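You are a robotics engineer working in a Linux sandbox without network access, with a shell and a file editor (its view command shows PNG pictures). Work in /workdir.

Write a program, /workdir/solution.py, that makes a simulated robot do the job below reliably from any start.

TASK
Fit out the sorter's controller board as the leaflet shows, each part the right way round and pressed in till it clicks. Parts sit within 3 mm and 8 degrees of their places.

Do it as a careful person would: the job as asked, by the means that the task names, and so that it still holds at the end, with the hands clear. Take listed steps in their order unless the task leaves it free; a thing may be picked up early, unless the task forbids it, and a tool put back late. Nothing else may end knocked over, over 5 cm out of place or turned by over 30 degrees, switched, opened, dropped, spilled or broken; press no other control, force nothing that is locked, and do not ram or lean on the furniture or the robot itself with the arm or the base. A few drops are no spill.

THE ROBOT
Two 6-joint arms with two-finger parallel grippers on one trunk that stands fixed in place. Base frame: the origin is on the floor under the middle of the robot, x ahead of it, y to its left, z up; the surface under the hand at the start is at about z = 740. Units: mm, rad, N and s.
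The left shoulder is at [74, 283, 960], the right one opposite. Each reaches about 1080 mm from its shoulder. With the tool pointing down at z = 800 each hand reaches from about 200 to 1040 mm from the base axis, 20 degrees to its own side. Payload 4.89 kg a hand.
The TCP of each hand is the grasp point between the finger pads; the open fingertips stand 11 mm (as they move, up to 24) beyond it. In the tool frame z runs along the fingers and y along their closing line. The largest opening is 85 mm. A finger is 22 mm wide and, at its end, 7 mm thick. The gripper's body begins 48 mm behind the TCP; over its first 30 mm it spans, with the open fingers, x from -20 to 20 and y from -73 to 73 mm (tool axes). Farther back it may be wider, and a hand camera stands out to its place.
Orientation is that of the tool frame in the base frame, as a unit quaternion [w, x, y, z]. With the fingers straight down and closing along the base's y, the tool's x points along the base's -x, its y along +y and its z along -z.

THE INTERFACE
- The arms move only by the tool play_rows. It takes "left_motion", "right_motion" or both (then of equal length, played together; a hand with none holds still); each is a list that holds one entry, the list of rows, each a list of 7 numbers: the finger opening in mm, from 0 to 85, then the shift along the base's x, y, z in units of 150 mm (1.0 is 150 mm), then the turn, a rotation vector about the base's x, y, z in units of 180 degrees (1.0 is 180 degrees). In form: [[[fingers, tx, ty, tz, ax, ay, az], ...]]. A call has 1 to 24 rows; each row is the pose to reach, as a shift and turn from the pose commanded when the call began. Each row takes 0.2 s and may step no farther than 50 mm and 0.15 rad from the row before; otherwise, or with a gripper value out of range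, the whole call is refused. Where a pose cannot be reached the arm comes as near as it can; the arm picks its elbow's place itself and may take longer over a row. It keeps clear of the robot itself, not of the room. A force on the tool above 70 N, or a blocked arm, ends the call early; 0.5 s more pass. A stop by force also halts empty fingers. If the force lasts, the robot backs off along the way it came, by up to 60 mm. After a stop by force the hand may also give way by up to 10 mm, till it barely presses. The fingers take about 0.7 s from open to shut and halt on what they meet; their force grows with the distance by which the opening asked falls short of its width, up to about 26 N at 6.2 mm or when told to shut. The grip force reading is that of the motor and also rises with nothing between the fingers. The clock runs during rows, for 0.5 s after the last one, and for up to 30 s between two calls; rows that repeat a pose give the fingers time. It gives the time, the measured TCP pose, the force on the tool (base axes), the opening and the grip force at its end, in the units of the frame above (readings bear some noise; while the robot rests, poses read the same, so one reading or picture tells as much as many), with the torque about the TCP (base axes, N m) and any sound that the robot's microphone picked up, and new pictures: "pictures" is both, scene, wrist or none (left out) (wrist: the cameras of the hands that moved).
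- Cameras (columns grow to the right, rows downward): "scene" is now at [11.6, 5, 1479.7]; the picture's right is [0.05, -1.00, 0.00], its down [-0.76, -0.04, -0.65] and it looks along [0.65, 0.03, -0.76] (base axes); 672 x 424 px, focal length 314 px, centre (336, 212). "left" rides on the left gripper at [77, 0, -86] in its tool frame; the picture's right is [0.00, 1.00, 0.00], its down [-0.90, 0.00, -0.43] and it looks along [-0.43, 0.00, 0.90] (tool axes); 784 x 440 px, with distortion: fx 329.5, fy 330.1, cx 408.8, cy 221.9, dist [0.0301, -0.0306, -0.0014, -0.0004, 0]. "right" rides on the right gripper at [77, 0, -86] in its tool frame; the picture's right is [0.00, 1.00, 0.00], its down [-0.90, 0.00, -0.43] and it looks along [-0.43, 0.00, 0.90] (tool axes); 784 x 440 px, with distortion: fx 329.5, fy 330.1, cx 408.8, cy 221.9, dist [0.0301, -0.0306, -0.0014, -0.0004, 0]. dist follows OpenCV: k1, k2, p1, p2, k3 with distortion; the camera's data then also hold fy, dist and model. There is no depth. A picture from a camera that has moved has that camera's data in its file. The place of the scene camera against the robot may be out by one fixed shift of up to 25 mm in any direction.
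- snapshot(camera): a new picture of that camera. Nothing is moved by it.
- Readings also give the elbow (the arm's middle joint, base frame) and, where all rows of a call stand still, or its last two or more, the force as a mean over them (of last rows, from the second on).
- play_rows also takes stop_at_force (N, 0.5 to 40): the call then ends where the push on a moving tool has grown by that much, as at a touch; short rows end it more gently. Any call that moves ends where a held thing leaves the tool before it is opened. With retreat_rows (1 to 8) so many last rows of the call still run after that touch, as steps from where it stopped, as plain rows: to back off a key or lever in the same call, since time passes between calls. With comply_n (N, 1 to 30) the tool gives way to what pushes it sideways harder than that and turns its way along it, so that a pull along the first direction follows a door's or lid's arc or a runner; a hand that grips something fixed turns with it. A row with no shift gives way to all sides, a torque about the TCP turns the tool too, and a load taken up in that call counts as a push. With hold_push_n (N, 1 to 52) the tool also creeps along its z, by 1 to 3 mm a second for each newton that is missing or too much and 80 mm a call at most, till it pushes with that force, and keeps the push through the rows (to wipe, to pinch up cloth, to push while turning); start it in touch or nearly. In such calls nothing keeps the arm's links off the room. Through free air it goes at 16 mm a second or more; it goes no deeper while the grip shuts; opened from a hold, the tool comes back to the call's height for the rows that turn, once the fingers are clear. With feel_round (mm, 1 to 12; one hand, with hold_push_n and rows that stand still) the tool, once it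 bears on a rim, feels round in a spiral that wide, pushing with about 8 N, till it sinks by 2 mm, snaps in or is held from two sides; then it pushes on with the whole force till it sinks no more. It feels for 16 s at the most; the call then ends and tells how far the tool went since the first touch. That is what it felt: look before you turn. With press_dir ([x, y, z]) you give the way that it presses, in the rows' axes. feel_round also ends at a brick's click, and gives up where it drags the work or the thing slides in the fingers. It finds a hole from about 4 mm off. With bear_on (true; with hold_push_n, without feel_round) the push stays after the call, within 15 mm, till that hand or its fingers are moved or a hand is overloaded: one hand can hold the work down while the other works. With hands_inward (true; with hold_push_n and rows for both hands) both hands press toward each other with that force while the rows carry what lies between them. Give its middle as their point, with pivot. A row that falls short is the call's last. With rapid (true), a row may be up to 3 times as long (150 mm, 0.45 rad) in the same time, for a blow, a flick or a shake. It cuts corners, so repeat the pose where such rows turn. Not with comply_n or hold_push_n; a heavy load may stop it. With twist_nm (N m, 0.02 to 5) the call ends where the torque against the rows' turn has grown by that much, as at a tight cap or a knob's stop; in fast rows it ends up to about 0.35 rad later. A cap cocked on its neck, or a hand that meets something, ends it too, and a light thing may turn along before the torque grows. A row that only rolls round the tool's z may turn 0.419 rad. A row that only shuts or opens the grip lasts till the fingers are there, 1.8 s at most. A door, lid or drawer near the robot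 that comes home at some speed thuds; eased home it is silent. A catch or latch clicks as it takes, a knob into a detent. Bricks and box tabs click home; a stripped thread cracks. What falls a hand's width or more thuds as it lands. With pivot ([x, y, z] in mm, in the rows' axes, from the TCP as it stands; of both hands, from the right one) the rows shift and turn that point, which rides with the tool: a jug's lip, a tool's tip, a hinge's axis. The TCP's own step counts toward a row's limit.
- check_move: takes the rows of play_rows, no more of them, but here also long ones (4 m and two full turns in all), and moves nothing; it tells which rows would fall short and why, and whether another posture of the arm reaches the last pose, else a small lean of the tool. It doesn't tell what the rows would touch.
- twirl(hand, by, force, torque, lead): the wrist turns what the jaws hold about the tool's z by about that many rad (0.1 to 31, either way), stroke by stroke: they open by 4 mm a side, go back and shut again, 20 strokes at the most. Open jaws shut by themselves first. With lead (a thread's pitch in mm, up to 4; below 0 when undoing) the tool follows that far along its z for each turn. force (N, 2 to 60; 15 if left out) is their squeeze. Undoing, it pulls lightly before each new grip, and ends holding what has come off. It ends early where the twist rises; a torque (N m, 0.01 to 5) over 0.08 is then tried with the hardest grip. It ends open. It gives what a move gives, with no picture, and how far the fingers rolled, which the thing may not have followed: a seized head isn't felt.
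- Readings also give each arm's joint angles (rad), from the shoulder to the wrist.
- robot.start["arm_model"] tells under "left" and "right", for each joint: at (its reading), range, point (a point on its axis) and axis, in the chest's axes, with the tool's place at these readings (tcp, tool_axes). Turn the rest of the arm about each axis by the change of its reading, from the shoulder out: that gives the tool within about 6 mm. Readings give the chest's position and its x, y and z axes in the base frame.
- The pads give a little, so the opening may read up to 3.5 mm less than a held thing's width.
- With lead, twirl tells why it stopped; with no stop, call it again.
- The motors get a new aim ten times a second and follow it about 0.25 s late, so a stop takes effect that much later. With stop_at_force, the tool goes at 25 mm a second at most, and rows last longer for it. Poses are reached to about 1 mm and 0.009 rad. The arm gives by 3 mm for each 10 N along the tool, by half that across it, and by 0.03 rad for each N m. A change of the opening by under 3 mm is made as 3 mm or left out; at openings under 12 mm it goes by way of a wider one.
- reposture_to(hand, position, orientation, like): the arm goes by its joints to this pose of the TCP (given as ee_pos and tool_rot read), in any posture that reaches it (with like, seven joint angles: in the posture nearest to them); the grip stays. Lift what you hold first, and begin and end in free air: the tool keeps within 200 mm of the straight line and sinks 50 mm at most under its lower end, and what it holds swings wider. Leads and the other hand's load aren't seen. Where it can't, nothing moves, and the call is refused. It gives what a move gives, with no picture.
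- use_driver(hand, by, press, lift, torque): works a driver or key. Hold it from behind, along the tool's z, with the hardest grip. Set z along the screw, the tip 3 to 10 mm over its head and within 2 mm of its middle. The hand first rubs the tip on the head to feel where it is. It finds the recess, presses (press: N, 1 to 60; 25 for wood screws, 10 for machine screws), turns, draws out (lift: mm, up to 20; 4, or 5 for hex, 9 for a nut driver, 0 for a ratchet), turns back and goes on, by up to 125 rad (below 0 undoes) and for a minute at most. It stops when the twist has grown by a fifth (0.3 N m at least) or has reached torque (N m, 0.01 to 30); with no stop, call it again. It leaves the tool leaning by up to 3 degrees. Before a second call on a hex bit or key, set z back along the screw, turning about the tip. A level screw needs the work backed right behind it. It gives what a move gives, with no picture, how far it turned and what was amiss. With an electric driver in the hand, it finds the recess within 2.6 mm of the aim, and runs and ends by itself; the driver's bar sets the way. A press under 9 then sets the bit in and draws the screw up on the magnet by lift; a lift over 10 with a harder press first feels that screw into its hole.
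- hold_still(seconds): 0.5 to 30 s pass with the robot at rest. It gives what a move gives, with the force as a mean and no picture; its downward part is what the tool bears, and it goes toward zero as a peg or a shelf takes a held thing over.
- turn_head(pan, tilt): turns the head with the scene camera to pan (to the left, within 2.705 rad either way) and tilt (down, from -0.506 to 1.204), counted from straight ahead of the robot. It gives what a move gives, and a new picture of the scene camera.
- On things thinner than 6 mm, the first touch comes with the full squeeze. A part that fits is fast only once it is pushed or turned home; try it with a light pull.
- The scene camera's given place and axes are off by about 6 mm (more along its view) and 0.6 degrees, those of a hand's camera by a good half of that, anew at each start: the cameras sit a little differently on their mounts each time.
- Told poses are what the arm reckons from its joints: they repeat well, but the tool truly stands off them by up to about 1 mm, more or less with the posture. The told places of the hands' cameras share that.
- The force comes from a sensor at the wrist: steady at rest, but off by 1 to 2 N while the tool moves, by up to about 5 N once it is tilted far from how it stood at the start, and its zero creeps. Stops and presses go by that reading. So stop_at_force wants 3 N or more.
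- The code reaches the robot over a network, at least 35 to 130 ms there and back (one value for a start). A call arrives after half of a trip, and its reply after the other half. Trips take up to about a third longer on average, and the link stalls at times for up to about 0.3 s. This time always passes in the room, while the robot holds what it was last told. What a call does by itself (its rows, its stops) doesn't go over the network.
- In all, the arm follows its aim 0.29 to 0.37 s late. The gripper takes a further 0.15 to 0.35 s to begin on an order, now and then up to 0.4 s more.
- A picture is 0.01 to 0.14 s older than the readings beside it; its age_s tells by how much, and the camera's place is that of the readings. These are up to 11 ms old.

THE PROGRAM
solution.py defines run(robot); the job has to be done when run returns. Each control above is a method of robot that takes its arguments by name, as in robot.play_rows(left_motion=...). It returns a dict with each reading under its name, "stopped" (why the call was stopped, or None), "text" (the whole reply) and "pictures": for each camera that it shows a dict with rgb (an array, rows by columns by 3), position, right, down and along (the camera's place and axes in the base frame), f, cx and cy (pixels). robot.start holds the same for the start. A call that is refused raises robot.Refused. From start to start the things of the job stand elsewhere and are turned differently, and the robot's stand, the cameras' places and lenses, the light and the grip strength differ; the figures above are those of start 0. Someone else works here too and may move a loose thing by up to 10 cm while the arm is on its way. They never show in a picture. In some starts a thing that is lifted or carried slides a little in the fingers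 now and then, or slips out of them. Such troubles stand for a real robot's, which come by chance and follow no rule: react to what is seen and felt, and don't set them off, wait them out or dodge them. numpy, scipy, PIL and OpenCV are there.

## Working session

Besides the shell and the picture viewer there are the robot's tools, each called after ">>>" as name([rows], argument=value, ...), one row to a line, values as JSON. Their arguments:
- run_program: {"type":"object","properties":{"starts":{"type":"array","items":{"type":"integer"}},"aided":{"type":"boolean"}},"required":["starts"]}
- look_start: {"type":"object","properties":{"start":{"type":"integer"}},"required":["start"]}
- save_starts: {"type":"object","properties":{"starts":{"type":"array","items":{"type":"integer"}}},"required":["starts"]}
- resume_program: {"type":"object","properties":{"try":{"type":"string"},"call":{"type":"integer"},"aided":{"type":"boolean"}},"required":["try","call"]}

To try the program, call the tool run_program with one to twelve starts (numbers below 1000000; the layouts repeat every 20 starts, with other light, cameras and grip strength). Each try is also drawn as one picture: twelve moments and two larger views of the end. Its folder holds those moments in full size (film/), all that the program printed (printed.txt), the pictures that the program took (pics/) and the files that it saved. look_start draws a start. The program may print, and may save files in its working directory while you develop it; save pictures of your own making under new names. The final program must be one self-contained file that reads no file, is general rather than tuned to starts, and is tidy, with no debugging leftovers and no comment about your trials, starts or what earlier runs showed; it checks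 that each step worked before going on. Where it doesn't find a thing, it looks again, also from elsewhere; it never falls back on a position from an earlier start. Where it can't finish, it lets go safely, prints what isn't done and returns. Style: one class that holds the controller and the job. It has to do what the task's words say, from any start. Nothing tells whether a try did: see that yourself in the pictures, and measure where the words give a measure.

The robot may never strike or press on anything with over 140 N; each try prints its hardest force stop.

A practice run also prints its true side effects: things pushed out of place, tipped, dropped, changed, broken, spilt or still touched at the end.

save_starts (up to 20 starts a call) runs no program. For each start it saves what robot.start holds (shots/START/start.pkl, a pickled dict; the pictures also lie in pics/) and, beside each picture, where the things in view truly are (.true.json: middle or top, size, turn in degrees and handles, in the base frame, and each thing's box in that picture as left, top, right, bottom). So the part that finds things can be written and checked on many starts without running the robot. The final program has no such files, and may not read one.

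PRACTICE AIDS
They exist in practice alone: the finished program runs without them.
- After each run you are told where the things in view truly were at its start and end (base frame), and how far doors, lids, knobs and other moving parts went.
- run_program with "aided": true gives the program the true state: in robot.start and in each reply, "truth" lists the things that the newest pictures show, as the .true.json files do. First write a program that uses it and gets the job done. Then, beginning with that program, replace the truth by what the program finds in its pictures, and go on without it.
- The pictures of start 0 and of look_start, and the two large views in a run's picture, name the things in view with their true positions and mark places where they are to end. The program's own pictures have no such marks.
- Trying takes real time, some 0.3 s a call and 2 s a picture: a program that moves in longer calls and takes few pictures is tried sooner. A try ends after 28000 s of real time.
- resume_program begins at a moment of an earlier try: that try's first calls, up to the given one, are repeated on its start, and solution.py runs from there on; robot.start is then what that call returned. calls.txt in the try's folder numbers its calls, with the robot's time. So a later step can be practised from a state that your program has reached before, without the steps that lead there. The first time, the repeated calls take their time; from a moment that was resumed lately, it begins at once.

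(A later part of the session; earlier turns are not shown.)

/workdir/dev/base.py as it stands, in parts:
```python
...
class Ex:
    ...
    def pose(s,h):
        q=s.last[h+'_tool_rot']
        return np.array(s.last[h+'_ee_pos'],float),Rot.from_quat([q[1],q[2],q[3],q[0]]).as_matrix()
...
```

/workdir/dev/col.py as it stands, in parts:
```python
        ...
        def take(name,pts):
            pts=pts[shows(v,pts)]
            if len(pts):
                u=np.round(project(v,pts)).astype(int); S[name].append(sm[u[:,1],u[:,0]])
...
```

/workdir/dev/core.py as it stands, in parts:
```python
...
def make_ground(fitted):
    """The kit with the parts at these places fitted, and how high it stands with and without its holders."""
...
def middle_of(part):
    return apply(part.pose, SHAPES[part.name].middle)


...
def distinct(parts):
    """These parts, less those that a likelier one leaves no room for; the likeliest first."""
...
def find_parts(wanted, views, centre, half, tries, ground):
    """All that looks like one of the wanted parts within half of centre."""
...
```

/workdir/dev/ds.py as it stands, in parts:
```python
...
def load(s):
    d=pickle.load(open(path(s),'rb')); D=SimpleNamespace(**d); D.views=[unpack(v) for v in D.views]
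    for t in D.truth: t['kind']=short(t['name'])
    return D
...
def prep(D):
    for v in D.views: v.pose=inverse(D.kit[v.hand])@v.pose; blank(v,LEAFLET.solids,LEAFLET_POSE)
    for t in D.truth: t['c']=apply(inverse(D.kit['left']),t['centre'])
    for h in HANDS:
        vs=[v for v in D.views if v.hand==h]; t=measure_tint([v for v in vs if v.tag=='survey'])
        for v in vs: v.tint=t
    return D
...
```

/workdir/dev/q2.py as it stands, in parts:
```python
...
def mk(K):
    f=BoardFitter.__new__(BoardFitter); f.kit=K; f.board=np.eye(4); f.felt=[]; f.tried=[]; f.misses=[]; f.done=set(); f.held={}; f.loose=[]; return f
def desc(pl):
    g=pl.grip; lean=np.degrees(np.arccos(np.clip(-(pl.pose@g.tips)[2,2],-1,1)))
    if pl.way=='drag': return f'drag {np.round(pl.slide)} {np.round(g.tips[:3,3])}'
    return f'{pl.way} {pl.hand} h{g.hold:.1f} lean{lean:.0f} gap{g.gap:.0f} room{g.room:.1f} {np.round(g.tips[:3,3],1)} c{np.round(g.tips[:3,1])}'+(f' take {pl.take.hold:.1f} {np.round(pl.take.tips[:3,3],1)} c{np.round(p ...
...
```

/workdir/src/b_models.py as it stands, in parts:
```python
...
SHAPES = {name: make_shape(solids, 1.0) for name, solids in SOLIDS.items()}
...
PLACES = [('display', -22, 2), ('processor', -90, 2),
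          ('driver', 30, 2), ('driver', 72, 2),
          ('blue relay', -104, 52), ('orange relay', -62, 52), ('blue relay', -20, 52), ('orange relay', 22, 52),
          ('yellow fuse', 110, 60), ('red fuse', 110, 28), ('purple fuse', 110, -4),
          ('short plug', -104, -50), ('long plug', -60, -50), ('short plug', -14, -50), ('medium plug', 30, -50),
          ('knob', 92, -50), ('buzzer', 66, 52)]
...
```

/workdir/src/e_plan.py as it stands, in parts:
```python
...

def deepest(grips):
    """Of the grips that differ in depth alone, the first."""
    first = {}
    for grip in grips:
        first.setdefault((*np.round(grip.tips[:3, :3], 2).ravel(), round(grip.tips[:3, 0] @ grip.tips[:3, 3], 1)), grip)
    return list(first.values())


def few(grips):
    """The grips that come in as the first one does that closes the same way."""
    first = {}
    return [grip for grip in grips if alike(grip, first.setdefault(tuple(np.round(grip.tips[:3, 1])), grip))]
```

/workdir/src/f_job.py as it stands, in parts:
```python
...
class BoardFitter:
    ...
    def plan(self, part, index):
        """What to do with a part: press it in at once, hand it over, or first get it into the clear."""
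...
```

```bash
cd /workdir; sed -n 361,700p src/f_job.py; cat dev/dbg.py dev/build.py dev/q2.py dev/q1.py
```

```text
        return sorted((changed(grip, hold=grip.hold - 0.4 * tries(grip)) for grip in grips), key=lambda grip: -grip.hold)

    def plan_press(self, part, pressing, terrain):
        """Plans that pick an upright part by its top, to press it in at once."""
        for hand, twin in itertools.product(HANDS, twins(part.name) if part.pose[2, 2] > 0.6 else []):
            pose = part.pose @ twin
            for grip in self.fresh(with_room(pressing[hand], pose, terrain, 0.8)):
                if self.can_pick(hand, pose, grip):
                    facing = (pose @ grip.tips)[:3, 0] @ DOWN[:3, 0]
                    yield SimpleNamespace(way='press', hand=hand, pose=pose, grip=grip, worth=grip.hold + 0.05 * facing)
                    break

    def plan_handover(self, part, pressing, picking):
        """Plans that pick a part so that the other hand can take it by its top."""
        for hand in HANDS:
            takes, best = few(pressing[OTHER[hand]]), -math.inf
            for grip in deepest(picking) if takes else []:
                if grip.hold + 1.5 * takes[0].hold + 0.2 < best:
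                    break
                gives = [give for give in both_ways(grip) if give.tips[2, 2] > -0.35 and self.can_pick(hand, part.pose, give)]
                clear = list(itertools.compress(takes, fingers_clear(grip, takes, 2.5))) if gives else []
                for give in gives if clear else []:
                    worth = give.hold + 0.3 * (give.tips[2, 0] < 0)
                    take = worth + 1.5 * clear[0].hold > best and self.best_take(hand, give, clear, 2.5)[0]
                    if take:
                        best = max(best, worth + 1.5 * take.hold)
                        yield SimpleNamespace(way='hand over', hand=hand, pose=part.pose, grip=give, take=take,
                                              worth=worth + 1.5 * take.hold)

    def plan_lay_down(self, part, picking):
        """Plans that pick a part in any way, to lay it down in the clear."""
        for hand in HANDS:
            for grip in (way for grip in picking for way in both_ways(grip)):
                if self.can_pick(hand, part.pose, grip):
                    yield SimpleNamespace(way='lay down', hand=hand, pose=part.pose, grip=grip, worth=grip.hold)
                    break

    def plan_drag(self, part, terrain):
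        """A plan that slides a part away from what crowds it, with the shut fingertips resting on it."""
        points = apply(part.pose, fine_skin(part.name)[0])
        hand, poses = 'left' if points[0, 0] < 0 else 'right', fingertips_on(points)
        poses = poses[finger_room(poses, 0, terrain.narrow, terrain.origin) > 1]
        for slide in slides_into_the_open(points, terrain)[:80] if len(poses) else []:
            rooms = [finger_room(shift(*share * slide) @ poses, 0, terrain.narrow, terrain.origin)
                     for share in np.linspace(0.15, 1, 6)]
            for tips in poses[np.min(rooms, axis=0) > 1][:20]:
                for grip in both_ways(SimpleNamespace(tips=inverse(part.pose) @ tips, width=0.0, gap=0.0)):
                    if all(self.can_pick(hand, shift(*share * slide) @ part.pose, grip) for share in (0, 1)):
                        return SimpleNamespace(way='drag', hand=hand, pose=part.pose, grip=grip, slide=slide)
        return None

    def plan(self, part, index):
        """What to do with a part: press it in at once, hand it over, or first get it into the clear."""
        def best(plans):
            return max(plans, key=lambda plan: plan.worth - 0.001 * SIDE[plan.hand] * part.pose[0, 3], default=None)

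        terrain, before = self.terrain(middle_of(part), part), [plan.way for plan in self.tried[-2:]]
        pressing = {hand: list(self.pressing_grips(hand, index, part)) for hand in HANDS}
        plan = before != ['press', 'press'] and best(self.plan_press(part, pressing, terrain))
        if plan:
            return plan
        picking = self.fresh(picking_grips(part.name, part.pose, terrain))
        plan, aside = best(self.plan_handover(part, pressing, picking)), best(self.plan_lay_down(part, picking))
        if not plan or part.pose[1, 3] > FRONT and plan.grip.hold < min(2.2, aside.grip.hold - 1):
            plan = aside
        if not plan or plan.grip.hold < 1.9 and before != ['drag', 'drag']:
            plan = self.plan_drag(part, terrain) or plan
        if not plan:
            self.felt = []
            self.misses.append((part.name, middle_of(part)))
            raise GiveUp(f'the fingers have no room at the {part.name}')
        return plan

    # ------------------------------------------------------------ handling

    def grasp(self, hand, name, pose, grip):
        """Shut the fingers on a part at pose and check that they got it as planned."""
        self.set_fingers(hand, 0.0)
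        dbg(f'  grasp {hand} width {self.width(hand):.1f} / {grip.width:.1f} F', self.reply[hand + '_ft_force'])  # DBG
        if not -2.8 < self.width(hand) - grip.width < 2.4:
            self.misses.append((name, apply(pose, SHAPES[name].middle)))
            self.set_fingers(hand, grip.gap)
            self.move(hand, (self.aimed(hand) @ shift(0, 0, -45), 15))
            raise GiveUp(f'the fingers did not get the {name} as planned')
        off = (inverse(pose @ tool_of(grip)) @ self.reached(hand))[:3, 3]
        tips = grip.tips @ shift(off[0], 0, off[2])
        if is_round(name) and abs(tips[2, 1]) < 0.5:
            tips = turn('z', math.degrees(math.atan2(tips[0, 1], tips[1, 1]))) @ tips
        self.held[hand] = changed(grip, name=name, tips=tips)

    def approach(self, part, plan):
        """Stop short of a part and see that it still lies there; gives its pose."""
        self.gap[plan.hand] = plan.grip.gap
        self.send(plan.hand, plan.pose @ tool_of(plan.grip) @ shift(0, 0, -45), rest=1, pictures='wrist')
        patch = make_patch(self.view(plan.hand), middle_of(part))
        seen = judged(part.name, plan.pose, [patch], np.repeat([0.7, 0.015], 3), 0.8)
        dbg(f'  pre {seen.quality:.2f}', np.round(middle_of(seen) - middle_of(part), 1)); show('pre', [patch.view], [seen])  # DBG
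        if seen.quality < 0.2:
            self.misses.append((part.name, middle_of(part)))
            raise GiveUp(f'the {part.name} has moved')
        return shift(*(middle_of(seen) - middle_of(part)) * (1, 1, 0)) @ plan.pose

    def drag(self, part, plan):
        hand, tool = plan.hand, self.approach(part, plan) @ tool_of(plan.grip)
        self.move(hand, (shift(0, 0, 6) @ tool, 10), (shift(0, 0, -3) @ tool, 1.2), stop_at_force=3)
        dbg('  drag touch', np.round((self.reached(hand) - tool)[:3, 3], 1), self.reply[hand + '_ft_force'])  # DBG
        self.move(hand, (shift(*plan.slide) @ self.aimed(hand), 3), rest=1, hold_push_n=4)
        dbg('  dragged', np.round((self.reached(hand) - tool)[:3, 3], 1), np.round(plan.slide, 1), self.reply[hand + '_ft_force'])  # DBG
        self.move(hand, (shift(0, 0, 45) @ self.aimed(hand), 15))
        part.pose = shift(*plan.slide / 2) @ part.pose

    def pick(self, part, plan):
        hand, grip, name = plan.hand, plan.grip, part.name
        pose = self.approach(part, plan)
        tool, flat = pose @ tool_of(grip), grip.room < 1.2 and 'fuse' in name
        arrived = self.move(hand, (tool @ shift(0, 0, -7), 5), (tool @ shift(0, 0, 3 * flat), 1.5), rest=1, stop_at_force=5)
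        short = -(inverse(tool) @ self.reached(hand))[2, 3]
        dbg(f'  down arrived {arrived} short {short:.1f} room {grip.room:.1f} F', self.reply[hand + '_ft_force'])  # DBG
        if not arrived and short > (1.8 if flat else 3.5):
            tips = [(0, side * (grip.gap + PAD_THICKNESS) / 2, tip_depth(grip.gap)) for side in (-1, 1)]
            self.felt += [rod(x, y, 5, TABLE, z) for x, y, z in apply(self.reached(hand), tips)]
            self.move(hand, (tool @ shift(0, 0, -45), 15))
            raise GiveUp(f'something is in the way at the {name}')
        if not arrived or flat:
            self.move(hand, (tool @ shift(0, 0, -short - 0.7), 5))
        self.grasp(hand, name, pose, grip)
        self.loose = [other for other in self.loose if not overlap(other, part)]
        self.move(hand, (shift(0, 0, 12) @ self.aimed(hand), 6), (shift(0, 0, 40) @ self.aimed(hand), 28))

    def note_held(self, hand, name, pose):
        held = self.held[hand]
        self.held[hand] = changed(held, name=name, tips=inverse(pose) @ self.reached(hand) @ shift(0, 0, tip_depth(held.width)))

    def measure_held(self, hand, names=(), turned_round=False):
        """Bring the grip on a held part up to date from both hands' pictures, if they show it well.

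        Gives the part's pose as the other hand reckons it."""
        guess, tool, views = self.in_hand(hand), self.reached(hand), self.held_views(hand)
        seen = max((find_held(name, ways_held(name, guess, tool)[-1 if turned_round else 0:], tool, views)
                    for name in names or [self.held[hand].name]), key=lambda part: part.worth)
        dbg(f'  held {hand} {seen.name} q {seen.quality:.2f} moved', np.round(step_of(inverse(guess) @ seen.pose) * (1, 1, 1, 57.3, 57.3, 57.3), 1)); show('held', views, [seen])  # DBG
        if seen.quality < 0.2:
            return guess
        self.note_held(hand, seen.name, seen.pose)
        return shift(*seen.drifts[1]) @ seen.pose

    def hand_over(self, giver, take, index):
        """Pass a part to the other hand, which takes it by its top."""
        taker, name = OTHER[giver], PLACES[index][0]
        meeting, self.gap[taker] = self.meeting(giver, self.held[giver], take), take.gap
        for _ in range(3):
            if meeting is None:
                raise GiveUp(f'the {name} lies badly in the fingers')
            self.travel({giver: meeting @ tool_of(self.held[giver]), taker: meeting @ tool_of(take) @ shift(0, 0, -150)})
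            self.play({giver: [self.aim[giver]], taker: self.line(taker, (meeting @ tool_of(take) @ shift(0, 0, -45), 45))},
                      rest=1, pictures='wrist')
            pose = self.measure_held(giver)
            takes = sorted(few(self.pressing_grips(taker, index)),
                           key=lambda grip: apart(pose @ grip.tips, self.aimed(taker))[1] > 60)
            take, meeting = self.best_take(giver, self.held[giver], takes, 2.0)
            if take and apart(pose @ tool_of(take), self.aimed(taker))[1] < 25:
                break
            self.move(taker, (self.aimed(taker) @ shift(0, 0, -105), 45))
        else:
            raise GiveUp(f'the {name} keeps turning in the fingers')
        tool, self.gap[taker] = pose @ tool_of(take), take.gap
        self.move(taker, (tool @ shift(0, 0, -26), 15))
        self.move(taker, (tool @ shift(0, 0, -6), 5), (tool, 2), rest=1, stop_at_force=5)
        dbg('  take', np.round(take.tips[:3, 3], 1), np.round(step_of(inverse(tool) @ self.reached(taker))[:3], 1))  # DBG
        if apart(tool, self.reached(taker))[0] > 3.5:
            self.move(taker, (tool @ shift(0, 0, -45), 15))
            raise GiveUp(f'the other hand did not get round the {name}')
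        self.grasp(taker, name, pose, take)
        self.set_fingers(giver, self.held.pop(giver).width + 8)
        back = [(self.aimed(giver) @ shift(0, 0, -length), step) for length, step in ((24, 12), (42, 18))]
        self.play({giver: self.line(giver, *back), taker: [self.aim[taker]]}, rest=1, pictures='wrist')
        self.measure_held(taker)

    def inspect(self, hand, turned_round=False):
        """Show a part that is held by its top to the other hand's camera, which sees its pins from the side."""
        held, other = self.held[hand], OTHER[hand]
        for side in (-90, 90):
            looking = changed(held, tips=frame(held.tips[:3, :3]) @ turn('z', side) @ turn('y', -90) @ shift(0, 0, -40))
            meeting = self.meeting(other, looking, held)
            if meeting is not None:
                break
        else:
            raise GiveUp(f'the {held.name} cannot be shown to the other camera')
        self.gap[other] = 50.0
        self.travel({hand: meeting @ tool_of(held), other: meeting @ tool_of(looking) @ shift(0, 0, -110)})
        self.play({hand: [self.aim[hand]], other: self.line(other, (meeting @ tool_of(looking), 45))}, rest=1, pictures='wrist')
        self.measure_held(hand, {name for name in self.wanted() if sign_of(name) == sign_of(held.name)}, turned_round)

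    def part_company(self):
        """Draw an empty hand back from the other one."""
        for hand in HANDS:
            if hand not in self.held and math.dist(*(self.aimed(h)[:3, 3] for h in HANDS)) < 150:
                self.move(hand, (self.aimed(hand) @ shift(0, 0, -110), 45))

    def lay_down(self, hand):
        """Lay a held part on the bare table in front of the mat."""
        held = self.held[hand]
        others = [middle_of(part)[:2] for part in self.loose] + [np.array([1e4, 0])]
        spot = max(((-SIDE[hand] * x, y) for x in (70, 140, 0, 210) for y in (-215, -170)),
                   key=lambda spot: min(90, *(math.dist(spot, other) for other in others)))
        tool = shift(*spot, 0) @ DOWN
        lowest = min(apply(tool @ inverse(tool_of(held)), SHAPES[held.name].corners)[:, 2].min(), -tip_depth(held.width))
        tool = shift(0, 0, TABLE - lowest) @ tool
        self.send(hand, shift(0, 0, 25) @ tool)
        self.move(hand, (shift(0, 0, 6) @ tool, 5), (shift(0, 0, -3) @ tool, 1.5), stop_at_force=4)
        self.let_go(hand, self.in_hand(hand))
        self.set_fingers(hand, held.width + 12)
        self.move(hand, (shift(0, 0, 45) @ self.aimed(hand), 15))

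    def take_aim(self, hand, index):
        """Hold the part over its socket, and measure both in one picture."""
        held, seat = self.held[hand], self.seat(index)
        if held.name != PLACES[index][0]:
            raise GiveUp(f'this is the {held.name}')
        if not (self.can_press(hand, index, held) and with_room([held], seat, self.terrain(seat[:3, 3]), 0)):
            raise GiveUp(f'the {held.name} cannot be pressed in as it is held')
        self.part_company()
        self.send(hand, seat @ shift(0, 0, 30) @ tool_of(held), rest=1, pictures='wrist')
        guess = self.in_hand(hand)
        parts = [(SHAPES[PLACES[i][0]], self.seat(i)) for i in self.done] + [(SHAPES[held.name], guess)]
        board, share, _ = fit_edges(BOARD, self.board, [past(self.view(hand), parts)], (4, 3, 2, 1.5),
                                    (1.5, 1.5, 0.3, 0.001, 0.001, 0.01))
        dbg(f'  aim board {share:.2f}', np.round(step_of(board)[[0, 1, 2, 5]] * (1, 1, 1, 57.3), 2)); show('aim', [self.view(hand)], [SimpleNamespace(name=held.name, pose=guess)])  # DBG
        if share > 0.35:
            self.board = board

    def press_in(self, hand, index):
        """Press the held part into its socket, feeling for it if it bears on the rim; gives whether it clicked."""
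        def at(height):
            return self.seat(index) @ shift(0, 0, height) @ tool_of(self.held[hand])

        def note(tag): dbg(f'  {tag}', np.round((inverse(self.seat(index)) @ self.in_hand(hand))[:3, 3], 1), 'F', self.reply[hand + '_ft_force'], self.clicked)  # DBG
        self.clicked = False
        self.move(hand, (at(PIN + 8), 10), rest=1)
        if self.move(hand, (at(PIN + 3), 2.5), (at(-1), 1.2), stop_at_force=14):
            note('first')  # DBG
            self.move(hand, (at(-8), 1.4), rest=1, stop_at_force=12)
        note('push')  # DBG
        if not self.clicked:
            self.move(hand, (shift(0, 0, 1.5) @ self.reached(hand), 5))
            self.play({hand: [self.aim[hand]]}, rest=3, hold_push_n=30, feel_round=3,
                      press_dir=(-self.kit[hand][:3, 2]).tolist())
            note('felt')  # DBG
        return self.clicked

    def insert(self, hand, index):
        name = PLACES[index][0]
        for attempt in range(3):
            if attempt:
                self.inspect(hand, turned_round=attempt == 2)
            self.take_aim(hand, index)
            if self.press_in(hand, index):
                break
            self.move(hand, (shift(0, 0, 12) @ self.aimed(hand), 4), (shift(0, 0, 40) @ self.aimed(hand), 28))
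        else:
            raise GiveUp(f'the {name} would not click in')
        self.done.add(index)
        self.set_fingers(hand, max(self.held.pop(hand).width + 6, 12.5))
        self.move(hand, (self.aimed(hand) @ shift(0, 0, -16), 8), (self.aimed(hand) @ shift(0, 0, -45), 30))

    # ------------------------------------------------------------ the job

    def recover(self):
        """Part the hands and lay down whatever is held."""
        for _ in range(3):
            try:
                self.part_company()
                for hand in list(self.held):
                    self.lay_down(hand)
                return
            except GiveUp as trouble:
                print(f'While laying down: {trouble}.')

    def advance(self, index):
        """Find the part for a place and fit it, or bring it where the fingers can get at it better."""
        part = self.locate(PLACES[index][0])
        plan = self.plan(part, index)
        dbg(f'  plan {plan.way} {plan.hand} hold {getattr(plan.grip, "hold", 0):.1f} gap {plan.grip.gap:.0f} tips', np.round(plan.grip.tips[:3, 3], 1), np.round(plan.grip.tips[:3, 2], 2), hasattr(plan, 'take') and (round(plan.take.hold, 1), np.round(plan.take.tips[:3, 3], 1)))  # DBG
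        self.tried.append(plan)
        if plan.way == 'drag':
            return self.drag(part, plan)
        self.pick(part, plan)
        if plan.way == 'lay down':
            return self.lay_down(plan.hand)
        if plan.way == 'hand over':
            self.hand_over(plan.hand, plan.take, index)
            return self.insert(OTHER[plan.hand], index)
        self.inspect(plan.hand)
        return self.insert(plan.hand, index)

    def fit(self, index, attempts):
        self.felt, self.tried, self.misses, self.surveys = [], [], [], 0
        for _ in range(attempts):
            if index in self.done or self.held:
                return
            dbg(f'== {index} {PLACES[index][0]} t={self.reply["clock"]:.0f}')  # DBG
            try:
                self.advance(index)
            except GiveUp as trouble:
                dbg('  !!', trouble)  # DBG
                print(f'Setback: {trouble}.')
                self.recover()

    def run(self):
        try:
            self.find_kit()
            self.loose = find_parts(self.wanted(), self.calibrate(), np.array([0, 40]), (470, 280), 24, self.ground())
            for index in range(len(PLACES)):
                if ONLY and PLACES[index][0] not in ONLY: continue  # DBG
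                self.fit(index, 7)
            self.travel({hand: self.home(hand) for hand in HANDS})
        except GiveUp as trouble:
            print(f'Stopped: {trouble}.')
        print('Not fitted: ' + ', '.join(self.wanted()) if self.wanted() else 'All parts are fitted.')


ONLY = []  # DBG
def run(robot):
    BoardFitter(robot).run()
import pickle
np.set_printoptions(suppress=True,linewidth=200)
_N=[0]
def dbg(*a):
    with open('log.txt','a') as f: print(*a,file=f)
def show(tag,views,parts,spot=None):
    _N[0]+=1; ims=[]
    for v in views:
        c=middle_of(parts[0]) if parts else spot; half=40 if parts and parts[0].name in('processor','display') else 27; size=150
        uv=project(v,np.array(c,float)); h=half*v.focal[0]/apply(inverse(v.pose),c)[2]
        M=np.array([[size/2/h,0,size/2-uv[0]*size/2/h],[0,size/2/h,size/2-uv[1]*size/2/h]])
        im=cv2.warpAffine(v.rgb,M,(size,size),flags=cv2.INTER_CUBIC); im=(255*(im/max(60,np.percentile(im,98))).clip(0,1)**.7).astype(np.uint8)
        for p in parts:
            sh=SHAPES[p.name]; i=visible(sh,apply(inverse(p.pose),v.pose[:3,3])); pts=apply(p.pose,sh.points[i]); pts=pts[shows(v,pts)]
            for u,w in np.round(project(v,pts)@M[:,:2].T+M[:,2]).astype(int):
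                if 0<=u<size and 0<=w<size: im[w,u]=(255,255,0)
        cv2.putText(im,f'{_N[0]} {tag}',(2,10),0,.38,(255,0,255)); ims.append(im)
    cv2.imwrite(f'd{_N[0]:03d}_{tag}.png',np.hstack(ims)[...,::-1]); dbg(f'      [{_N[0]}]')
    pickle.dump(([dict(vars(v),rgb=cv2.imencode('.png',v.rgb)[1],free=cv2.imencode('.png',v.free)[1],blockers=[(b.solids,P) for b,P in v.blockers]) for v in views],parts,spot),open(f'd{_N[0]:03d}_{tag}.pkl','wb'))
import glob,sys,re
src=''.join(open(f).read() for f in sorted(glob.glob('/workdir/src/?_*.py')))
dbg=open('/workdir/dev/dbg.py').read()
open('/workdir/dev/core.py','w').write(src+'\n\n'+dbg)
if len(sys.argv)>1:
    if sys.argv[1]=='final': out=''.join(l for l in src.splitlines(True) if '# DBG' not in l)
    else: out=src+'\n\n'+dbg+('' if sys.argv[1]=='debug' else '\n\n'+open('/workdir/dev/'+sys.argv[1]).read())
    open('/workdir/solution.py','w').write(out)
from core import *
import time,collections,sys
def mk(K):
    f=BoardFitter.__new__(BoardFitter); f.kit=K; f.board=np.eye(4); f.felt=[]; f.tried=[]; f.misses=[]; f.done=set(); f.held={}; f.loose=[]; return f
def desc(pl):
    g=pl.grip; lean=np.degrees(np.arccos(np.clip(-(pl.pose@g.tips)[2,2],-1,1)))
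    if pl.way=='drag': return f'drag {np.round(pl.slide)} {np.round(g.tips[:3,3])}'
    return f'{pl.way} {pl.hand} h{g.hold:.1f} lean{lean:.0f} gap{g.gap:.0f} room{g.room:.1f} {np.round(g.tips[:3,3],1)} c{np.round(g.tips[:3,1])}'+(f' take {pl.take.hold:.1f} {np.round(pl.take.tips[:3,3],1)} c{np.round(pl.take.tips[:3,1])} lean{np.degrees(np.arccos(-pl.take.tips[2,2])):.0f}' if pl.way=='hand over' else '')
if __name__=='__main__':
  rng=np.random.default_rng(1)
  for kx,ky in eval(sys.argv[1]):
    K={h:shift(kx,ky,748)@turn('z',-90) for h in HANDS}; f=mk(K)
    for i,(n,_,_) in enumerate(PLACES):
        for h in HANDS:
            G=list(f.pressing_grips(h,i))
            if not G or G[0].hold<3.5: print('press',kx,ky,i,n,h,G and (round(G[0].hold,1),np.round(G[0].tips[:3,3],1)))
        for up in rests(n) if i in(0,1,2,4,8,11,12,15,16) else []:
            T=turn('z',rng.uniform(0,360))@nudge([0,0,0,*(swing(up,(0,0,1)) if up[2]>-.99 else (math.pi,0,0))])@shift(*-SHAPES[n].middle)
            P=shift(70,-215,TABLE-apply(T,SHAPES[n].corners)[:,2].min())@T; p=SimpleNamespace(name=n,pose=P,quality=1,score=1); t=time.time()
            try:
                pl=f.plan(p,i); x=desc(pl)
                if pl.way=='hand over': x+=' z%.0f'%f.meeting(pl.hand,pl.grip,pl.take)[2,3]
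            except GiveUp as e: x=str(e)
            print(n,np.round(up,2),x,'%.1fs'%(time.time()-t))
        f.done.add(i)
from core import *
import time,collections
C=collections.Counter()
for s in map(int,sys.argv[1:]) if (sys:=__import__('sys')) else 0:
    A,_,P,K=pickle.load(open(f'A{s}.pkl','rb'))
    f=BoardFitter.__new__(BoardFitter); f.kit=K; f.board=np.eye(4); f.felt=[]; f.done=set(); f.held={}
    f.loose=[]
    for p in sorted(P,key=lambda p:-p.score*p.quality):
        if not any(overlap(p,o) for o in f.loose): f.loose.append(p)
    for i,(n,_,_) in enumerate(PLACES):
        c=[p for p in f.loose if p.name==n]
        if c:
            p=c[0]; t0=time.time()
            try:
                pl=f.plan(p,i); g=pl.grip; lean=np.degrees(np.arccos(-(pl.pose@g.tips)[2,2])); C[pl.way]+=1
                odd=pl.way=='lay down' or lean>20 or g.hold<2.3 or g.gap-g.span<6 or (pl.take and pl.take.hold<3.6)
                if odd or s==3: print(s,n,np.round(middle_of(p)),pl.way,pl.hand,'h%.1f lean%.0f gap%.0f room%.1f'%(g.hold,lean,g.gap,g.room),np.round(g.tips[:3,3],1),'cam%.0f'%g.tips[2,0],pl.take and ('%.1f'%pl.take.hold,np.round(pl.take.tips[:3,3],1),np.round(pl.take.tips[:3,1])),'%.1fs'%(time.time()-t0))
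            except GiveUp as e: print(s,n,np.round(middle_of(p)),e)
            f.loose=[q for q in f.loose if q is not p]
        f.done.add(i)
print(C)
```

```bash
cd /workdir; cat dev/p6.py dev/ds.py dev/lg.py dev/lp.py; cat dev/p5.py
```

```text
import pickle,numpy as np
A=[];C=[]
for s in range(20):
    a,c,P,K=pickle.load(open(f'A{s}.pkl','rb')); A+=a; C+=[(s,)+x for x in c]
for n in sorted({a[1] for a in A}):
    T=[a for a in A if a[1]==n and a[4]==n and a[3]<9]; F=sorted([a for a in A if a[1]==n and not(a[4]==n and a[3]<9)],key=lambda a:-a[2])
    print(n,len(T),'q',sorted(a[2] for a in T)[:4],np.median([a[2] for a in T]),'false',len(F),[(f[0],f[2],f[5]) for f in F[:4]])
print()
for n in sorted({a[1] for a in A}):
    T=[(p[1],s) for s,k,G in C for p in G if p[0]==n==p[3]==k and p[2]<5]; F=sorted([(p[1],s,k,p[3],float(p[2])) for s,k,G in C for p in G if p[0]==n and not(p[3]==n and p[2]<9)],reverse=True)
    print(n,len(T),sum(k==n for s,k,G in C),sorted(T)[:3],np.median([t[0] for t in T]),'false',len(F),F[:3])
import pickle,glob,sys
sys.path.insert(0,'/workdir/dev')
from core import *
def path(s):
    c=sorted(glob.glob(f'/workdir/runs/0[01][089]_start{s}/data.pkl')); return c[-1]
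def unpack(d):
    v=SimpleNamespace(rgb=cv2.imdecode(d['png'],1),pose=d['pose'],focal=d['focal'],centre=d['centre'],lens=d['lens'],blockers=[],tint=np.zeros(2),slopes=None,hand=d['hand'],tool=d['tool'],gap=d['gap'],tag=d['tag'])
    v.free=np.ones(v.rgb.shape[:2],np.uint8); blank(v,finger_solids(v.gap),v.tool); return v
def short(n):
    return {'red driver board':'driver','processor board':'processor','display board':'display','black buzzer':'buzzer','white knob':'knob'}.get(n,n.replace(' terminal',''))
def load(s):
    d=pickle.load(open(path(s),'rb')); D=SimpleNamespace(**d); D.views=[unpack(v) for v in D.views]
    for t in D.truth: t['kind']=short(t['name'])
    return D
def crop(v,c,half=30,size=150):
    uv=project(v,np.array(c,float)); z=apply(inverse(v.pose),c)[2]; h=half*v.focal[0]/z
    M=np.array([[size/2/h,0,size/2-uv[0]*size/2/h],[0,size/2/h,size/2-uv[1]*size/2/h]])
    return cv2.warpAffine(v.rgb,M,(size,size),flags=cv2.INTER_CUBIC),M
def prep(D):
    for v in D.views: v.pose=inverse(D.kit[v.hand])@v.pose; blank(v,LEAFLET.solids,LEAFLET_POSE)
    for t in D.truth: t['c']=apply(inverse(D.kit['left']),t['centre'])
    for h in HANDS:
        vs=[v for v in D.views if v.hand==h]; t=measure_tint([v for v in vs if v.tag=='survey'])
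        for v in vs: v.tint=t
    return D
def draw(v,name,P,half=24,size=130,col=(255,255,0)):
    sh=SHAPES[name]; im,M=crop(v,apply(P,sh.middle),half*(1.5 if name in('processor','display') else 1),size)
    i=visible(sh,apply(inverse(P),v.pose[:3,3])); uv=project(v,apply(P,sh.points[i]))@M[:,:2].T+M[:,2]
    for u,w in np.round(uv).astype(int):
        if 0<=u<size and 0<=w<size: im[w,u]=col
    return im
import sys,re
for d in sys.argv[1:]:
    print('#####',d)
    for l in open(d+'/log.txt'):
        l=l.rstrip()
        if re.match(r'(left|right)|l$|le$|lef$|$|      \[',l) and not l.startswith('      ['): continue
        if l.startswith('      ['): print(l.strip(),end=' '); continue
        l=re.sub(r'np\.float64|array','',l); l=re.sub(r' +',' ',l); l=l.replace('.0,',',').replace('.0]',']').replace('[ ','[')
        l=re.sub(r'stop stopped in row \d+ \(\w+ hand\): the force on the tool changed by as much.*heard','touch',l).replace('; the commanded pose is now the measured one','')
        print(l[:210])
from core import *
import glob,re,sys
def loadpkl(f,mk=make_body):
    vs,parts,spot=pickle.load(open(f,'rb')); out=[]
    for d in vs:
        v=SimpleNamespace(**{'shaded':False,'doubt':.3,**d}); v.rgb=cv2.imdecode(d['rgb'],1); v.free=cv2.imdecode(d['free'],0); v.blockers=[(mk(s),P) for s,P in d['blockers']]; out.append(v)
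    return out,parts,spot
def tile(v,parts,c=None,size=130,half=27,txt=''):
    c=middle_of(parts[0]) if c is None else c
    if parts and parts[0].name in('processor','display'): half*=1.5
    uv=project(v,np.array(c,float)); h=half*v.focal[0]/apply(inverse(v.pose),c)[2]
    M=np.array([[size/2/h,0,size/2-uv[0]*size/2/h],[0,size/2/h,size/2-uv[1]*size/2/h]])
    im=cv2.warpAffine(v.rgb,M,(size,size),flags=cv2.INTER_CUBIC); im=(255*(im/max(60,np.percentile(im,98))).clip(0,1)**.7).astype(np.uint8)
    for p in parts:
        sh=SHAPES[p.name]; i=visible(sh,apply(inverse(p.pose),v.pose[:3,3])); pts=apply(p.pose,sh.points[i]); pts=pts[shows(v,pts)]
        for u,w in np.round(project(v,pts)@M[:,:2].T+M[:,2]).astype(int):
            if 0<=u<size and 0<=w<size: im[w,u]=(255,255,0)
    cv2.putText(im,txt,(2,10),0,.38,(255,0,255)); return im
def sheet(ims,n=12,f='/workdir/pics/a.png'):
    ims=ims+[0*ims[0]]*(-len(ims)%n); cv2.imwrite(f,np.vstack([np.hstack(ims[i:i+n]) for i in range(0,len(ims),n)])[...,::-1])
from ds import *
import time,collections
ALL=[p[0] for p in PLACES]
for s in range(int(sys.argv[1]),20,2):
    D=prep(load(s)); V=D.views[:20]; t0=time.time(); T=[t for t in D.truth if t['kind'] in SHAPES]
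    F=find_parts(ALL,V,np.array((0,40)),(470,280),24); t1=time.time()
    def match(p):
        t=min(T,key=lambda t:np.linalg.norm(middle_of(p)-t['c'])); return t,np.linalg.norm(middle_of(p)-t['c'])
    A=[(s,p.name,round(p.quality,2),round(match(p)[1],1),match(p)[0]['kind'],np.round(middle_of(p)).astype(int).tolist()) for p in F]
    C=[];P=[]
    for i,t in enumerate(D.truth):
        W=[v for v in D.views if v.tag==i]
        if len(W)==2 and t['kind'] in SHAPES:
            G=find_parts(ALL,W,t['c'],55,2); C.append((t['kind'],[(p.name,round(p.quality,2),round(match(p)[1],1),match(p)[0]['kind']) for p in G]))
            P+=[p for p in G if np.linalg.norm(middle_of(p)-t['c'])<7]
    pickle.dump((A,C,P,D.kit),open(f'A{s}.pkl','wb')); print(s,'%.0f %.0f'%(t1-t0,time.time()-t1),flush=True)
```

```bash
cd /workdir; python - <<'E'
import re
p='src/e_plan.py'; s=open(p).read()
old=s[s.index('def deepest(grips):'):s.index('def few(grips):')]
new='''def thinned(grips):
    """Of the grips that differ only by a little in depth, the first."""
    first = {}
    for grip in grips:
        aside, _, depth = grip.tips[:3, 3] @ grip.tips[:3, :3]
        first.setdefault((*np.round(grip.tips[:3, :3], 2).ravel(), round(aside, 1), depth // 4), grip)
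    return list(first.values())


'''
s=s.replace(old,new); open(p,'w').write(s)
p='src/f_job.py'; s=open(p).read(); s=s.replace('deepest(picking)','thinned(picking)'); open(p,'w').write(s)
E
python dev/build.py; cd dev
sed -i 's/f.felt=\[\]; f.done=set(); f.held={}$/f.felt=[]; f.done=set(); f.held={}; f.tried=[]; f.misses=[]/' q1.py
cat > q1.py <<'E'
from q2 import *
C=collections.Counter()
for s in map(int,sys.argv[1:]):
    A,_,P,K=pickle.load(open(f'A{s}.pkl','rb')); f=mk(K); f.loose=distinct(P)
    for i,(n,_,_) in enumerate(PLACES):
        c=[p for p in f.loose if p.name==n]
        if c:
            p=c[0]; t0=time.time()
            try:
                pl=f.plan(p,i); g=pl.grip; lean=np.degrees(np.arccos(np.clip(-(pl.pose@g.tips)[2,2],-1,1))); C[pl.way]+=1
                odd=pl.way in('lay down','drag') or lean>20 or g.hold<2.3 or g.gap-g.span<6 or (hasattr(pl,'take') and pl.take.hold<3.6) or time.time()-t0>8
                if odd: print(s,n,np.round(middle_of(p)),desc(pl),'%.1fs'%(time.time()-t0),flush=True)
            except GiveUp as e: print(s,n,np.round(middle_of(p)),e)
            f.loose=[q for q in f.loose if q is not p]
        f.done.add(i)
print(C)
E
export OMP_NUM_THREADS=1; (python q2.py "[(595,-90)]" > q2a.txt 2>&1 &) ; timeout 500 python q1.py 0 2 6 7 15 16; cat q2a.txt
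```

```text
0 red fuse [ 322. -110.    3.] hand over right h2.3 lean1 gap29 room0.6 [ 0.  -1.1 -5.1] c[1. 0. 0.] take 4.3 [-0.  0. 10.] c[0. 1. 0.] lean0 0.5s
0 purple fuse [193.  38.   2.] drag [14. 14.  0.] [ 0. -4.  7.] 0.4s
2 yellow fuse [-298.  -18.    3.] lay down left h3.4 lean1 gap30 room0.8 [0.  1.7 7. ] c[1. 0. 0.] 0.3s
2 purple fuse [206. 104.   3.] drag [ 5. 19.  0.] [-0. -4.  7.] 0.4s
2 medium plug [-160.  -45.    5.] lay down left h5.2 lean1 gap30 room1.7 [ 0.  -4.9  4.7] c[1. 0. 0.] 1.2s
6 yellow fuse [-299.   53.    3.] drag [ 38. -22.   0.] [0. 4. 7.] 0.4s
7 yellow fuse [-323.  -38.    2.] drag [-50.  13.   0.] [0. 4. 7.] 0.4s
7 red fuse [ 325. -127.   -1.] drag [  6. -23.   0.] [4. 7. 8.] 0.4s
7 purple fuse [164. -49.   3.] lay down right h3.1 lean0 gap30 room0.7 [ 0.   2.5 15.9] c[1. 0. 0.] 0.3s
15 blue relay [349. -85.   5.] hand over right h3.8 lean29 gap34 room2.0 [ 0.  -0.1  0.5] c[1. 0. 0.] take 5.1 [-0.   0.  14.9] c[0. 1. 0.] lean0 1.6s
15 yellow fuse [-245.  135.    3.] lay down left h3.4 lean3 gap30 room0.5 [0.  1.4 5.4] c[1. 0. 0.] 0.4s
15 red fuse [313. -22.   2.] lay down right h2.7 lean0 gap30 room0.9 [ 0.  -0.4 11.5] c[1. 0. 0.] 0.3s
15 purple fuse [194. -43.   3.] drag [14.  8.  0.] [0. 4. 7.] 0.4s
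15 long plug [328. 175.   3.] lay down right h4.6 lean16 gap33 room2.2 [ 0.4 -3.1  4.6] c[-0. -0. -1.] 1.7s
16 orange relay [-353.    9.    4.] press left h4.0 lean48 gap34 room1.7 [-0.  -0.  15.9] c[-1.  0.  0.] 0.1s
16 yellow fuse [-190. -100.    2.] drag [-13. -50.   0.] [-0. -4.  7.] 0.4s
16 red fuse [ 348. -189.   -6.] lay down right h2.7 lean0 gap30 room0.9 [ 0.  -0.7  5.5] c[1. 0. 0.] 0.3s
16 short plug [-273.    2.    5.] lay down left h4.6 lean1 gap33 room1.7 [-1.5 -4.9  4.6] c[0. 0. 1.] 0.8s
16 short plug [249.  56.   5.] lay down right h4.5 lean2 gap33 room2.1 [-0.  -4.   4.6] c[-0.  0. -1.] 0.8s
Counter({'hand over': 56, 'press': 27, 'lay down': 9, 'drag': 7})
```

```bash
cd /workdir/dev; sleep 20; cat q2a.txt
```

```text
(no output)
```

```bash
cd /workdir/dev; ps aux | grep q2 | head -3; sleep 45; cat q2a.txt
```

```text
agent     3784  0.0  0.0   4320  2648 ?        S    13:11   0:00 grep q2
```

```bash
cd /workdir/dev; cat > p5.py <<'E'
from ds import *
import time,collections
ALL=[p[0] for p in PLACES]; G0=make_ground([])
for s in map(int,sys.argv[1:]):
    D=prep(load(s))
    for v in D.views: v.shaded=False; v.doubt=.3
    V=D.views[:20]; t0=time.time(); T=[t for t in D.truth if t['kind'] in SHAPES]
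    F=find_parts(ALL,V,np.array((0,40)),(470,280),24,G0); t1=time.time()
    def match(p):
        t=min(T,key=lambda t:np.linalg.norm(middle_of(p)-t['c'])); return t,np.linalg.norm(middle_of(p)-t['c'])
    A=[(s,p.name,round(p.quality,2),round(match(p)[1],1),match(p)[0]['kind'],np.round(middle_of(p)).astype(int).tolist()) for p in F]
    C=[];P=[]
    for i,t in enumerate(D.truth):
        W=[v for v in D.views if v.tag==i]
        if len(W)==2 and t['kind'] in SHAPES:
            G=find_parts(ALL,W,t['c'],55,2,G0); C.append((t['kind'],[(p.name,round(p.quality,2),round(match(p)[1],1),match(p)[0]['kind']) for p in G]))
            P+=[p for p in G if np.linalg.norm(middle_of(p)-t['c'])<7]
    pickle.dump((A,C,P,D.kit),open(f'A{s}.pkl','wb')); print(s,'%.0f %.0f'%(t1-t0,time.time()-t1),flush=True)
E
mkdir -p oldA; cp A*.pkl oldA/; python p6.py > p6_old.txt; export OMP_NUM_THREADS=1; timeout 560 python p5.py 0 2 4 6; cat q2a.txt
```

```text
0 39 28
2 33 25
4 39 33
6 41 31
display [0. 0. 1.] press right h3.7 lean0 gap39 room8.5 [0.  0.  1.5] c[0. 1. 0.] 0.1s
display [0.61 0.17 0.77] press right h3.6 lean39 gap39 room1.7 [-0.   0.   4.5] c[0. 1. 0.] 0.1s
display [-0.61  0.17  0.77] press right h3.6 lean39 gap39 room1.7 [-0.   0.   4.5] c[0. 1. 0.] 0.1s
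display [ 0.   -0.99  0.17] hand over right h3.5 lean15 gap50 room1.6 [ 0.  11.1 13.3] c[-1.  0. -0.] take 3.7 [0.  0.  1.5] c[0. 1. 0.] lean0 z110 1.3s
display [0.   0.99 0.17] hand over right h3.5 lean15 gap50 room1.6 [  0.  -11.1  13.3] c[1. 0. 0.] take 3.7 [0.  0.  1.5] c[0. 1. 0.] lean0 z110 1.1s
display [-0. -0. -1.] lay down right h4.1 lean0 gap35 room5.5 [0. 0. 5.] c[0. 1. 0.] 28.7s
processor [0. 0. 1.] press right h4.1 lean0 gap36 room8.8 [0.  0.  1.8] c[ 0. -1.  0.] 0.1s
processor [ 0.   -0.99  0.14] hand over right h3.3 lean0 gap64 room7.9 [ 0.   3.9 -1.2] c[-1. -0. -0.] take 4.1 [0.  0.  1.8] c[0. 1. 0.] lean0 z75 1.3s
processor [0.   0.99 0.14] hand over right h3.3 lean0 gap64 room7.9 [ 0.  -3.9 -1.2] c[1. 0. 0.] take 4.1 [0.  0.  1.8] c[0. 1. 0.] lean0 z75 1.4s
processor [ 0.  0. -1.] lay down right h5.2 lean0 gap33 room6.8 [0. 0. 5.] c[0. 1. 0.] 32.8s
driver [0. 0. 1.] press right h4.2 lean0 gap21 room18.0 [-0.  0. 11.] c[0. 1. 0.] 0.1s
driver [0.   0.99 0.1 ] hand over right h3.0 lean0 gap29 room2.0 [ 0.  -6.5 -7.2] c[1. 0. 0.] take 4.2 [-0.  0. 11.] c[0. 1. 0.] lean0 z75 1.0s
driver [ 0.    0.94 -0.34] hand over right h3.0 lean0 gap31 room15.6 [ 0.   1.7 -4.8] c[1. 0. 0.] take 4.2 [-0.  0. 11.] c[0. 1. 0.] lean0 z250 1.1s
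driver [-0. -0. -1.] lay down right h5.1 lean0 gap30 room14.0 [0. 0. 7.] c[0. 1. 0.] 55.9s
driver [ 0.95 -0.   -0.32] hand over left h4.7 lean0 gap30 room6.8 [-7.8  0.  -3.1] c[-0. -1. -0.] take 4.2 [-0.  0. 11.] c[0. 1. 0.] lean0 z150 0.8s
driver [-0.99  0.    0.14] hand over right h4.6 lean0 gap30 room1.9 [ 6.9  0.  -7.6] c[0. 1. 0.] take 4.2 [-0.  0. 11.] c[0. 1. 0.] lean0 z75 0.6s
driver [ 1.  0. -0.] hand over right h4.9 lean0 gap30 room2.0 [-9.  0. -5.] c[ 0. -1. -0.] take 4.2 [-0.  0. 11.] c[0. 1. 0.] lean0 z110 0.6s
driver [ 0. -1.  0.] hand over right h3.1 lean0 gap32 room1.0 [ 0.  9. -2.] c[-1. -0. -0.] take 4.0 [-0.  0. 12.] c[0. 1. 0.] lean0 z110 1.2s
driver [-0.   -0.94 -0.34] hand over right h2.9 lean0 gap29 room1.6 [ 0.  13.5 -5.7] c[-1.  0. -0.] take 4.2 [-0.  0. 11.] c[0. 1. 0.] lean0 z200 1.0s
driver [-0.95 -0.   -0.32] hand over right h4.7 lean0 gap30 room6.8 [ 7.8  0.  -3.1] c[0. 1. 0.] take 4.2 [-0.  0. 11.] c[0. 1. 0.] lean0 z150 0.7s
blue relay [0. 0. 1.] press right h5.4 lean0 gap30 room8.9 [0.  0.  1.9] c[0. 1. 0.] 0.1s
blue relay [-0.  1. -0.] hand over right h5.1 lean0 gap34 room1.8 [ 0.  -8.1 -1.1] c[1. 0. 0.] take 5.2 [-0.   0.  12.9] c[0. 1. 0.] lean0 z75 1.5s
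blue relay [-1. -0. -0.] hand over right h5.1 lean0 gap30 room1.8 [10.1  0.  -1.1] c[0. 1. 0.] take 5.2 [-0.   0.  12.9] c[0. 1. 0.] lean0 z110 1.8s
blue relay [-0. -0. -1.] lay down right h5.4 lean0 gap30 room1.9 [ 0.  0. 21.] c[0. 1. 0.] 66.9s
blue relay [0.   0.71 0.7 ] press left h5.1 lean46 gap30 room1.8 [-0.   0.  14.9] c[0. 1. 0.] 0.1s
blue relay [ 1.  0. -0.] hand over right h5.1 lean0 gap30 room1.8 [-10.1   0.   -1.1] c[ 0. -1. -0.] take 5.2 [-0.   0.  12.9] c[0. 1. 0.] lean0 z110 2.1s
blue relay [ 0. -1.  0.] hand over left h5.1 lean0 gap34 room1.8 [ 0.   8.1 -1.1] c[-1. -0. -0.] take 5.2 [-0.   0.  12.9] c[0. 1. 0.] lean0 z75 1.8s
blue relay [0.8 0.  0.6] press left h5.4 lean53 gap30 room1.9 [0.  0.  1.9] c[0. 1. 0.] 0.2s
blue relay [ 0.   -0.71  0.7 ] press right h5.1 lean46 gap30 room1.8 [-0.   0.  14.9] c[0. 1. 0.] 0.2s
yellow fuse [0. 0. 1.] press right h5.1 lean0 gap16 room9.0 [0. 0. 2.] c[0. 1. 0.] 0.1s
yellow fuse [0.   1.   0.06] hand over right h2.4 lean0 gap29 room0.7 [ 0.  -1.  -6.6] c[1. 0. 0.] take 4.6 [-0.  0.  8.] c[0. 1. 0.] lean0 z75 0.5s
yellow fuse [-1.    0.    0.04] hand over right h4.6 lean0 gap14 room2.1 [ 7.2  0.  -5.3] c[0. 1. 0.] take 4.4 [-0.  0.  9.] c[0. 1. 0.] lean0 z75 1.5s
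yellow fuse [-0. -0. -1.] lay down right h5.2 lean0 gap16 room3.0 [ 0.  0. 12.] c[0. 1. 0.] 30.8s
yellow fuse [1.   0.   0.04] hand over right h4.6 lean0 gap14 room2.1 [-7.2  0.  -5.3] c[ 0. -1. -0.] take 4.4 [-0.  0.  9.] c[0. 1. 0.] lean0 z75 1.4s
yellow fuse [-0.   -1.    0.06] hand over right h2.4 lean0 gap29 room0.7 [ 0.   1.  -6.6] c[-1. -0. -0.] take 4.6 [-0.  0.  8.] c[0. 1. 0.] lean0 z75 0.6s
short plug [0. 0. 1.] press right h5.2 lean0 gap23 room9.3 [ 0.  -1.5  2.3] c[0. 1. 0.] 0.1s
short plug [ 0.03  0.04 -1.  ] lay down right h5.2 lean0 gap25 room2.3 [ 0.  -1.5 14. ] c[-1.  0.  0.] 40.4s
short plug [-1. -0. -0.] hand over right h4.1 lean0 gap23 room2.2 [ 5.4 -1.5 -4.3] c[0. 1. 0.] take 4.6 [-0.  -1.5  9.3] c[0. 1. 0.] lean0 z75 2.1s
short plug [-0. -1. -0.] hand over right h3.7 lean0 gap25 room1.1 [ 0.   3.9 -7.3] c[-1. -0. -0.] take 5.0 [-0.  -1.5  6.3] c[0. 1. 0.] lean0 z110 1.5s
short plug [1. 0. 0.] hand over right h4.1 lean0 gap23 room2.2 [-5.4 -1.5 -4.3] c[ 0. -1. -0.] take 4.6 [-0.  -1.5  9.3] c[0. 1. 0.] lean0 z110 2.0s
short plug [-0.    1.    0.02] hand over right h4.1 lean0 gap25 room2.3 [ 0.  -5.6 -5.9] c[1. 0. 0.] take 4.8 [-0.  -1.5  8.3] c[0. 1. 0.] lean0 z110 1.7s
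long plug [0. 0. 1.] press right h5.3 lean0 gap23 room9.3 [ 0.  -1.5  2.3] c[0. 1. 0.] 0.1s
long plug [-1. -0. -0.] hand over right h4.8 lean0 gap23 room2.4 [10.3 -1.5 -4.4] c[0. 1. 0.] take 4.9 [-0.  -1.5  9.3] c[0. 1. 0.] lean0 z75 3.4s
long plug [-0.    1.    0.02] hand over right h4.1 lean0 gap35 room2.3 [ 0.  -5.6 -5.9] c[1. 0. 0.] take 5.1 [-0.  -1.5  8.3] c[0. 1. 0.] lean0 z110 1.9s
long plug [-0.    0.04 -1.  ] lay down right h5.3 lean0 gap23 room2.3 [ 0.  -1.5 14. ] c[0. 1. 0.] 43.5s
long plug [ 1.  0. -0.] hand over right h4.8 lean0 gap23 room2.4 [-10.3  -1.5  -4.4] c[ 0. -1. -0.] take 4.9 [-0.  -1.5  9.3] c[0. 1. 0.] lean0 z110 3.5s
long plug [ 0. -1.  0.] hand over right h4.0 lean0 gap35 room2.1 [ 0.   2.9 -5.8] c[-1. -0. -0.] take 5.1 [-0.  -1.5  8.3] c[0. 1. 0.] lean0 z110 1.5s
knob [0. 0. 1.] press right h3.6 lean0 gap30 room10.1 [-0.  0. 10.] c[0. 1. 0.] 0.3s
knob [0. 1. 0.] hand over right h3.9 lean0 gap30 room1.9 [ 0.  -8.1 -2.6] c[1. 0. 0.] take 3.4 [-0.  0. 11.] c[0. 1. 0.] lean0 z110 1.0s
knob [ 0.  0. -1.] hand over left h2.5 lean30 gap30 room8.1 [-1.9  0.5  2.4] c[-0. -1. -0.] take 2.1 [-0.  -0.8 11.1] c[1. 0. 0.] lean15 z150 50.9s
buzzer [0. 0. 1.] press right h4.3 lean0 gap27 room9.0 [0. 0. 2.] c[0. 1. 0.] 0.7s
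buzzer [0. 1. 0.] hand over right h2.8 lean0 gap27 room1.5 [ 0.  -7.3 -7.5] c[1. 0. 0.] take 3.6 [-0.  0.  7.] c[0. 1. 0.] lean0 z110 1.2s
buzzer [ 0.  0. -1.] lay down right h4.3 lean0 gap27 room2.0 [-0.7  1.3 11. ] c[1. 0. 0.] 31.7s
```

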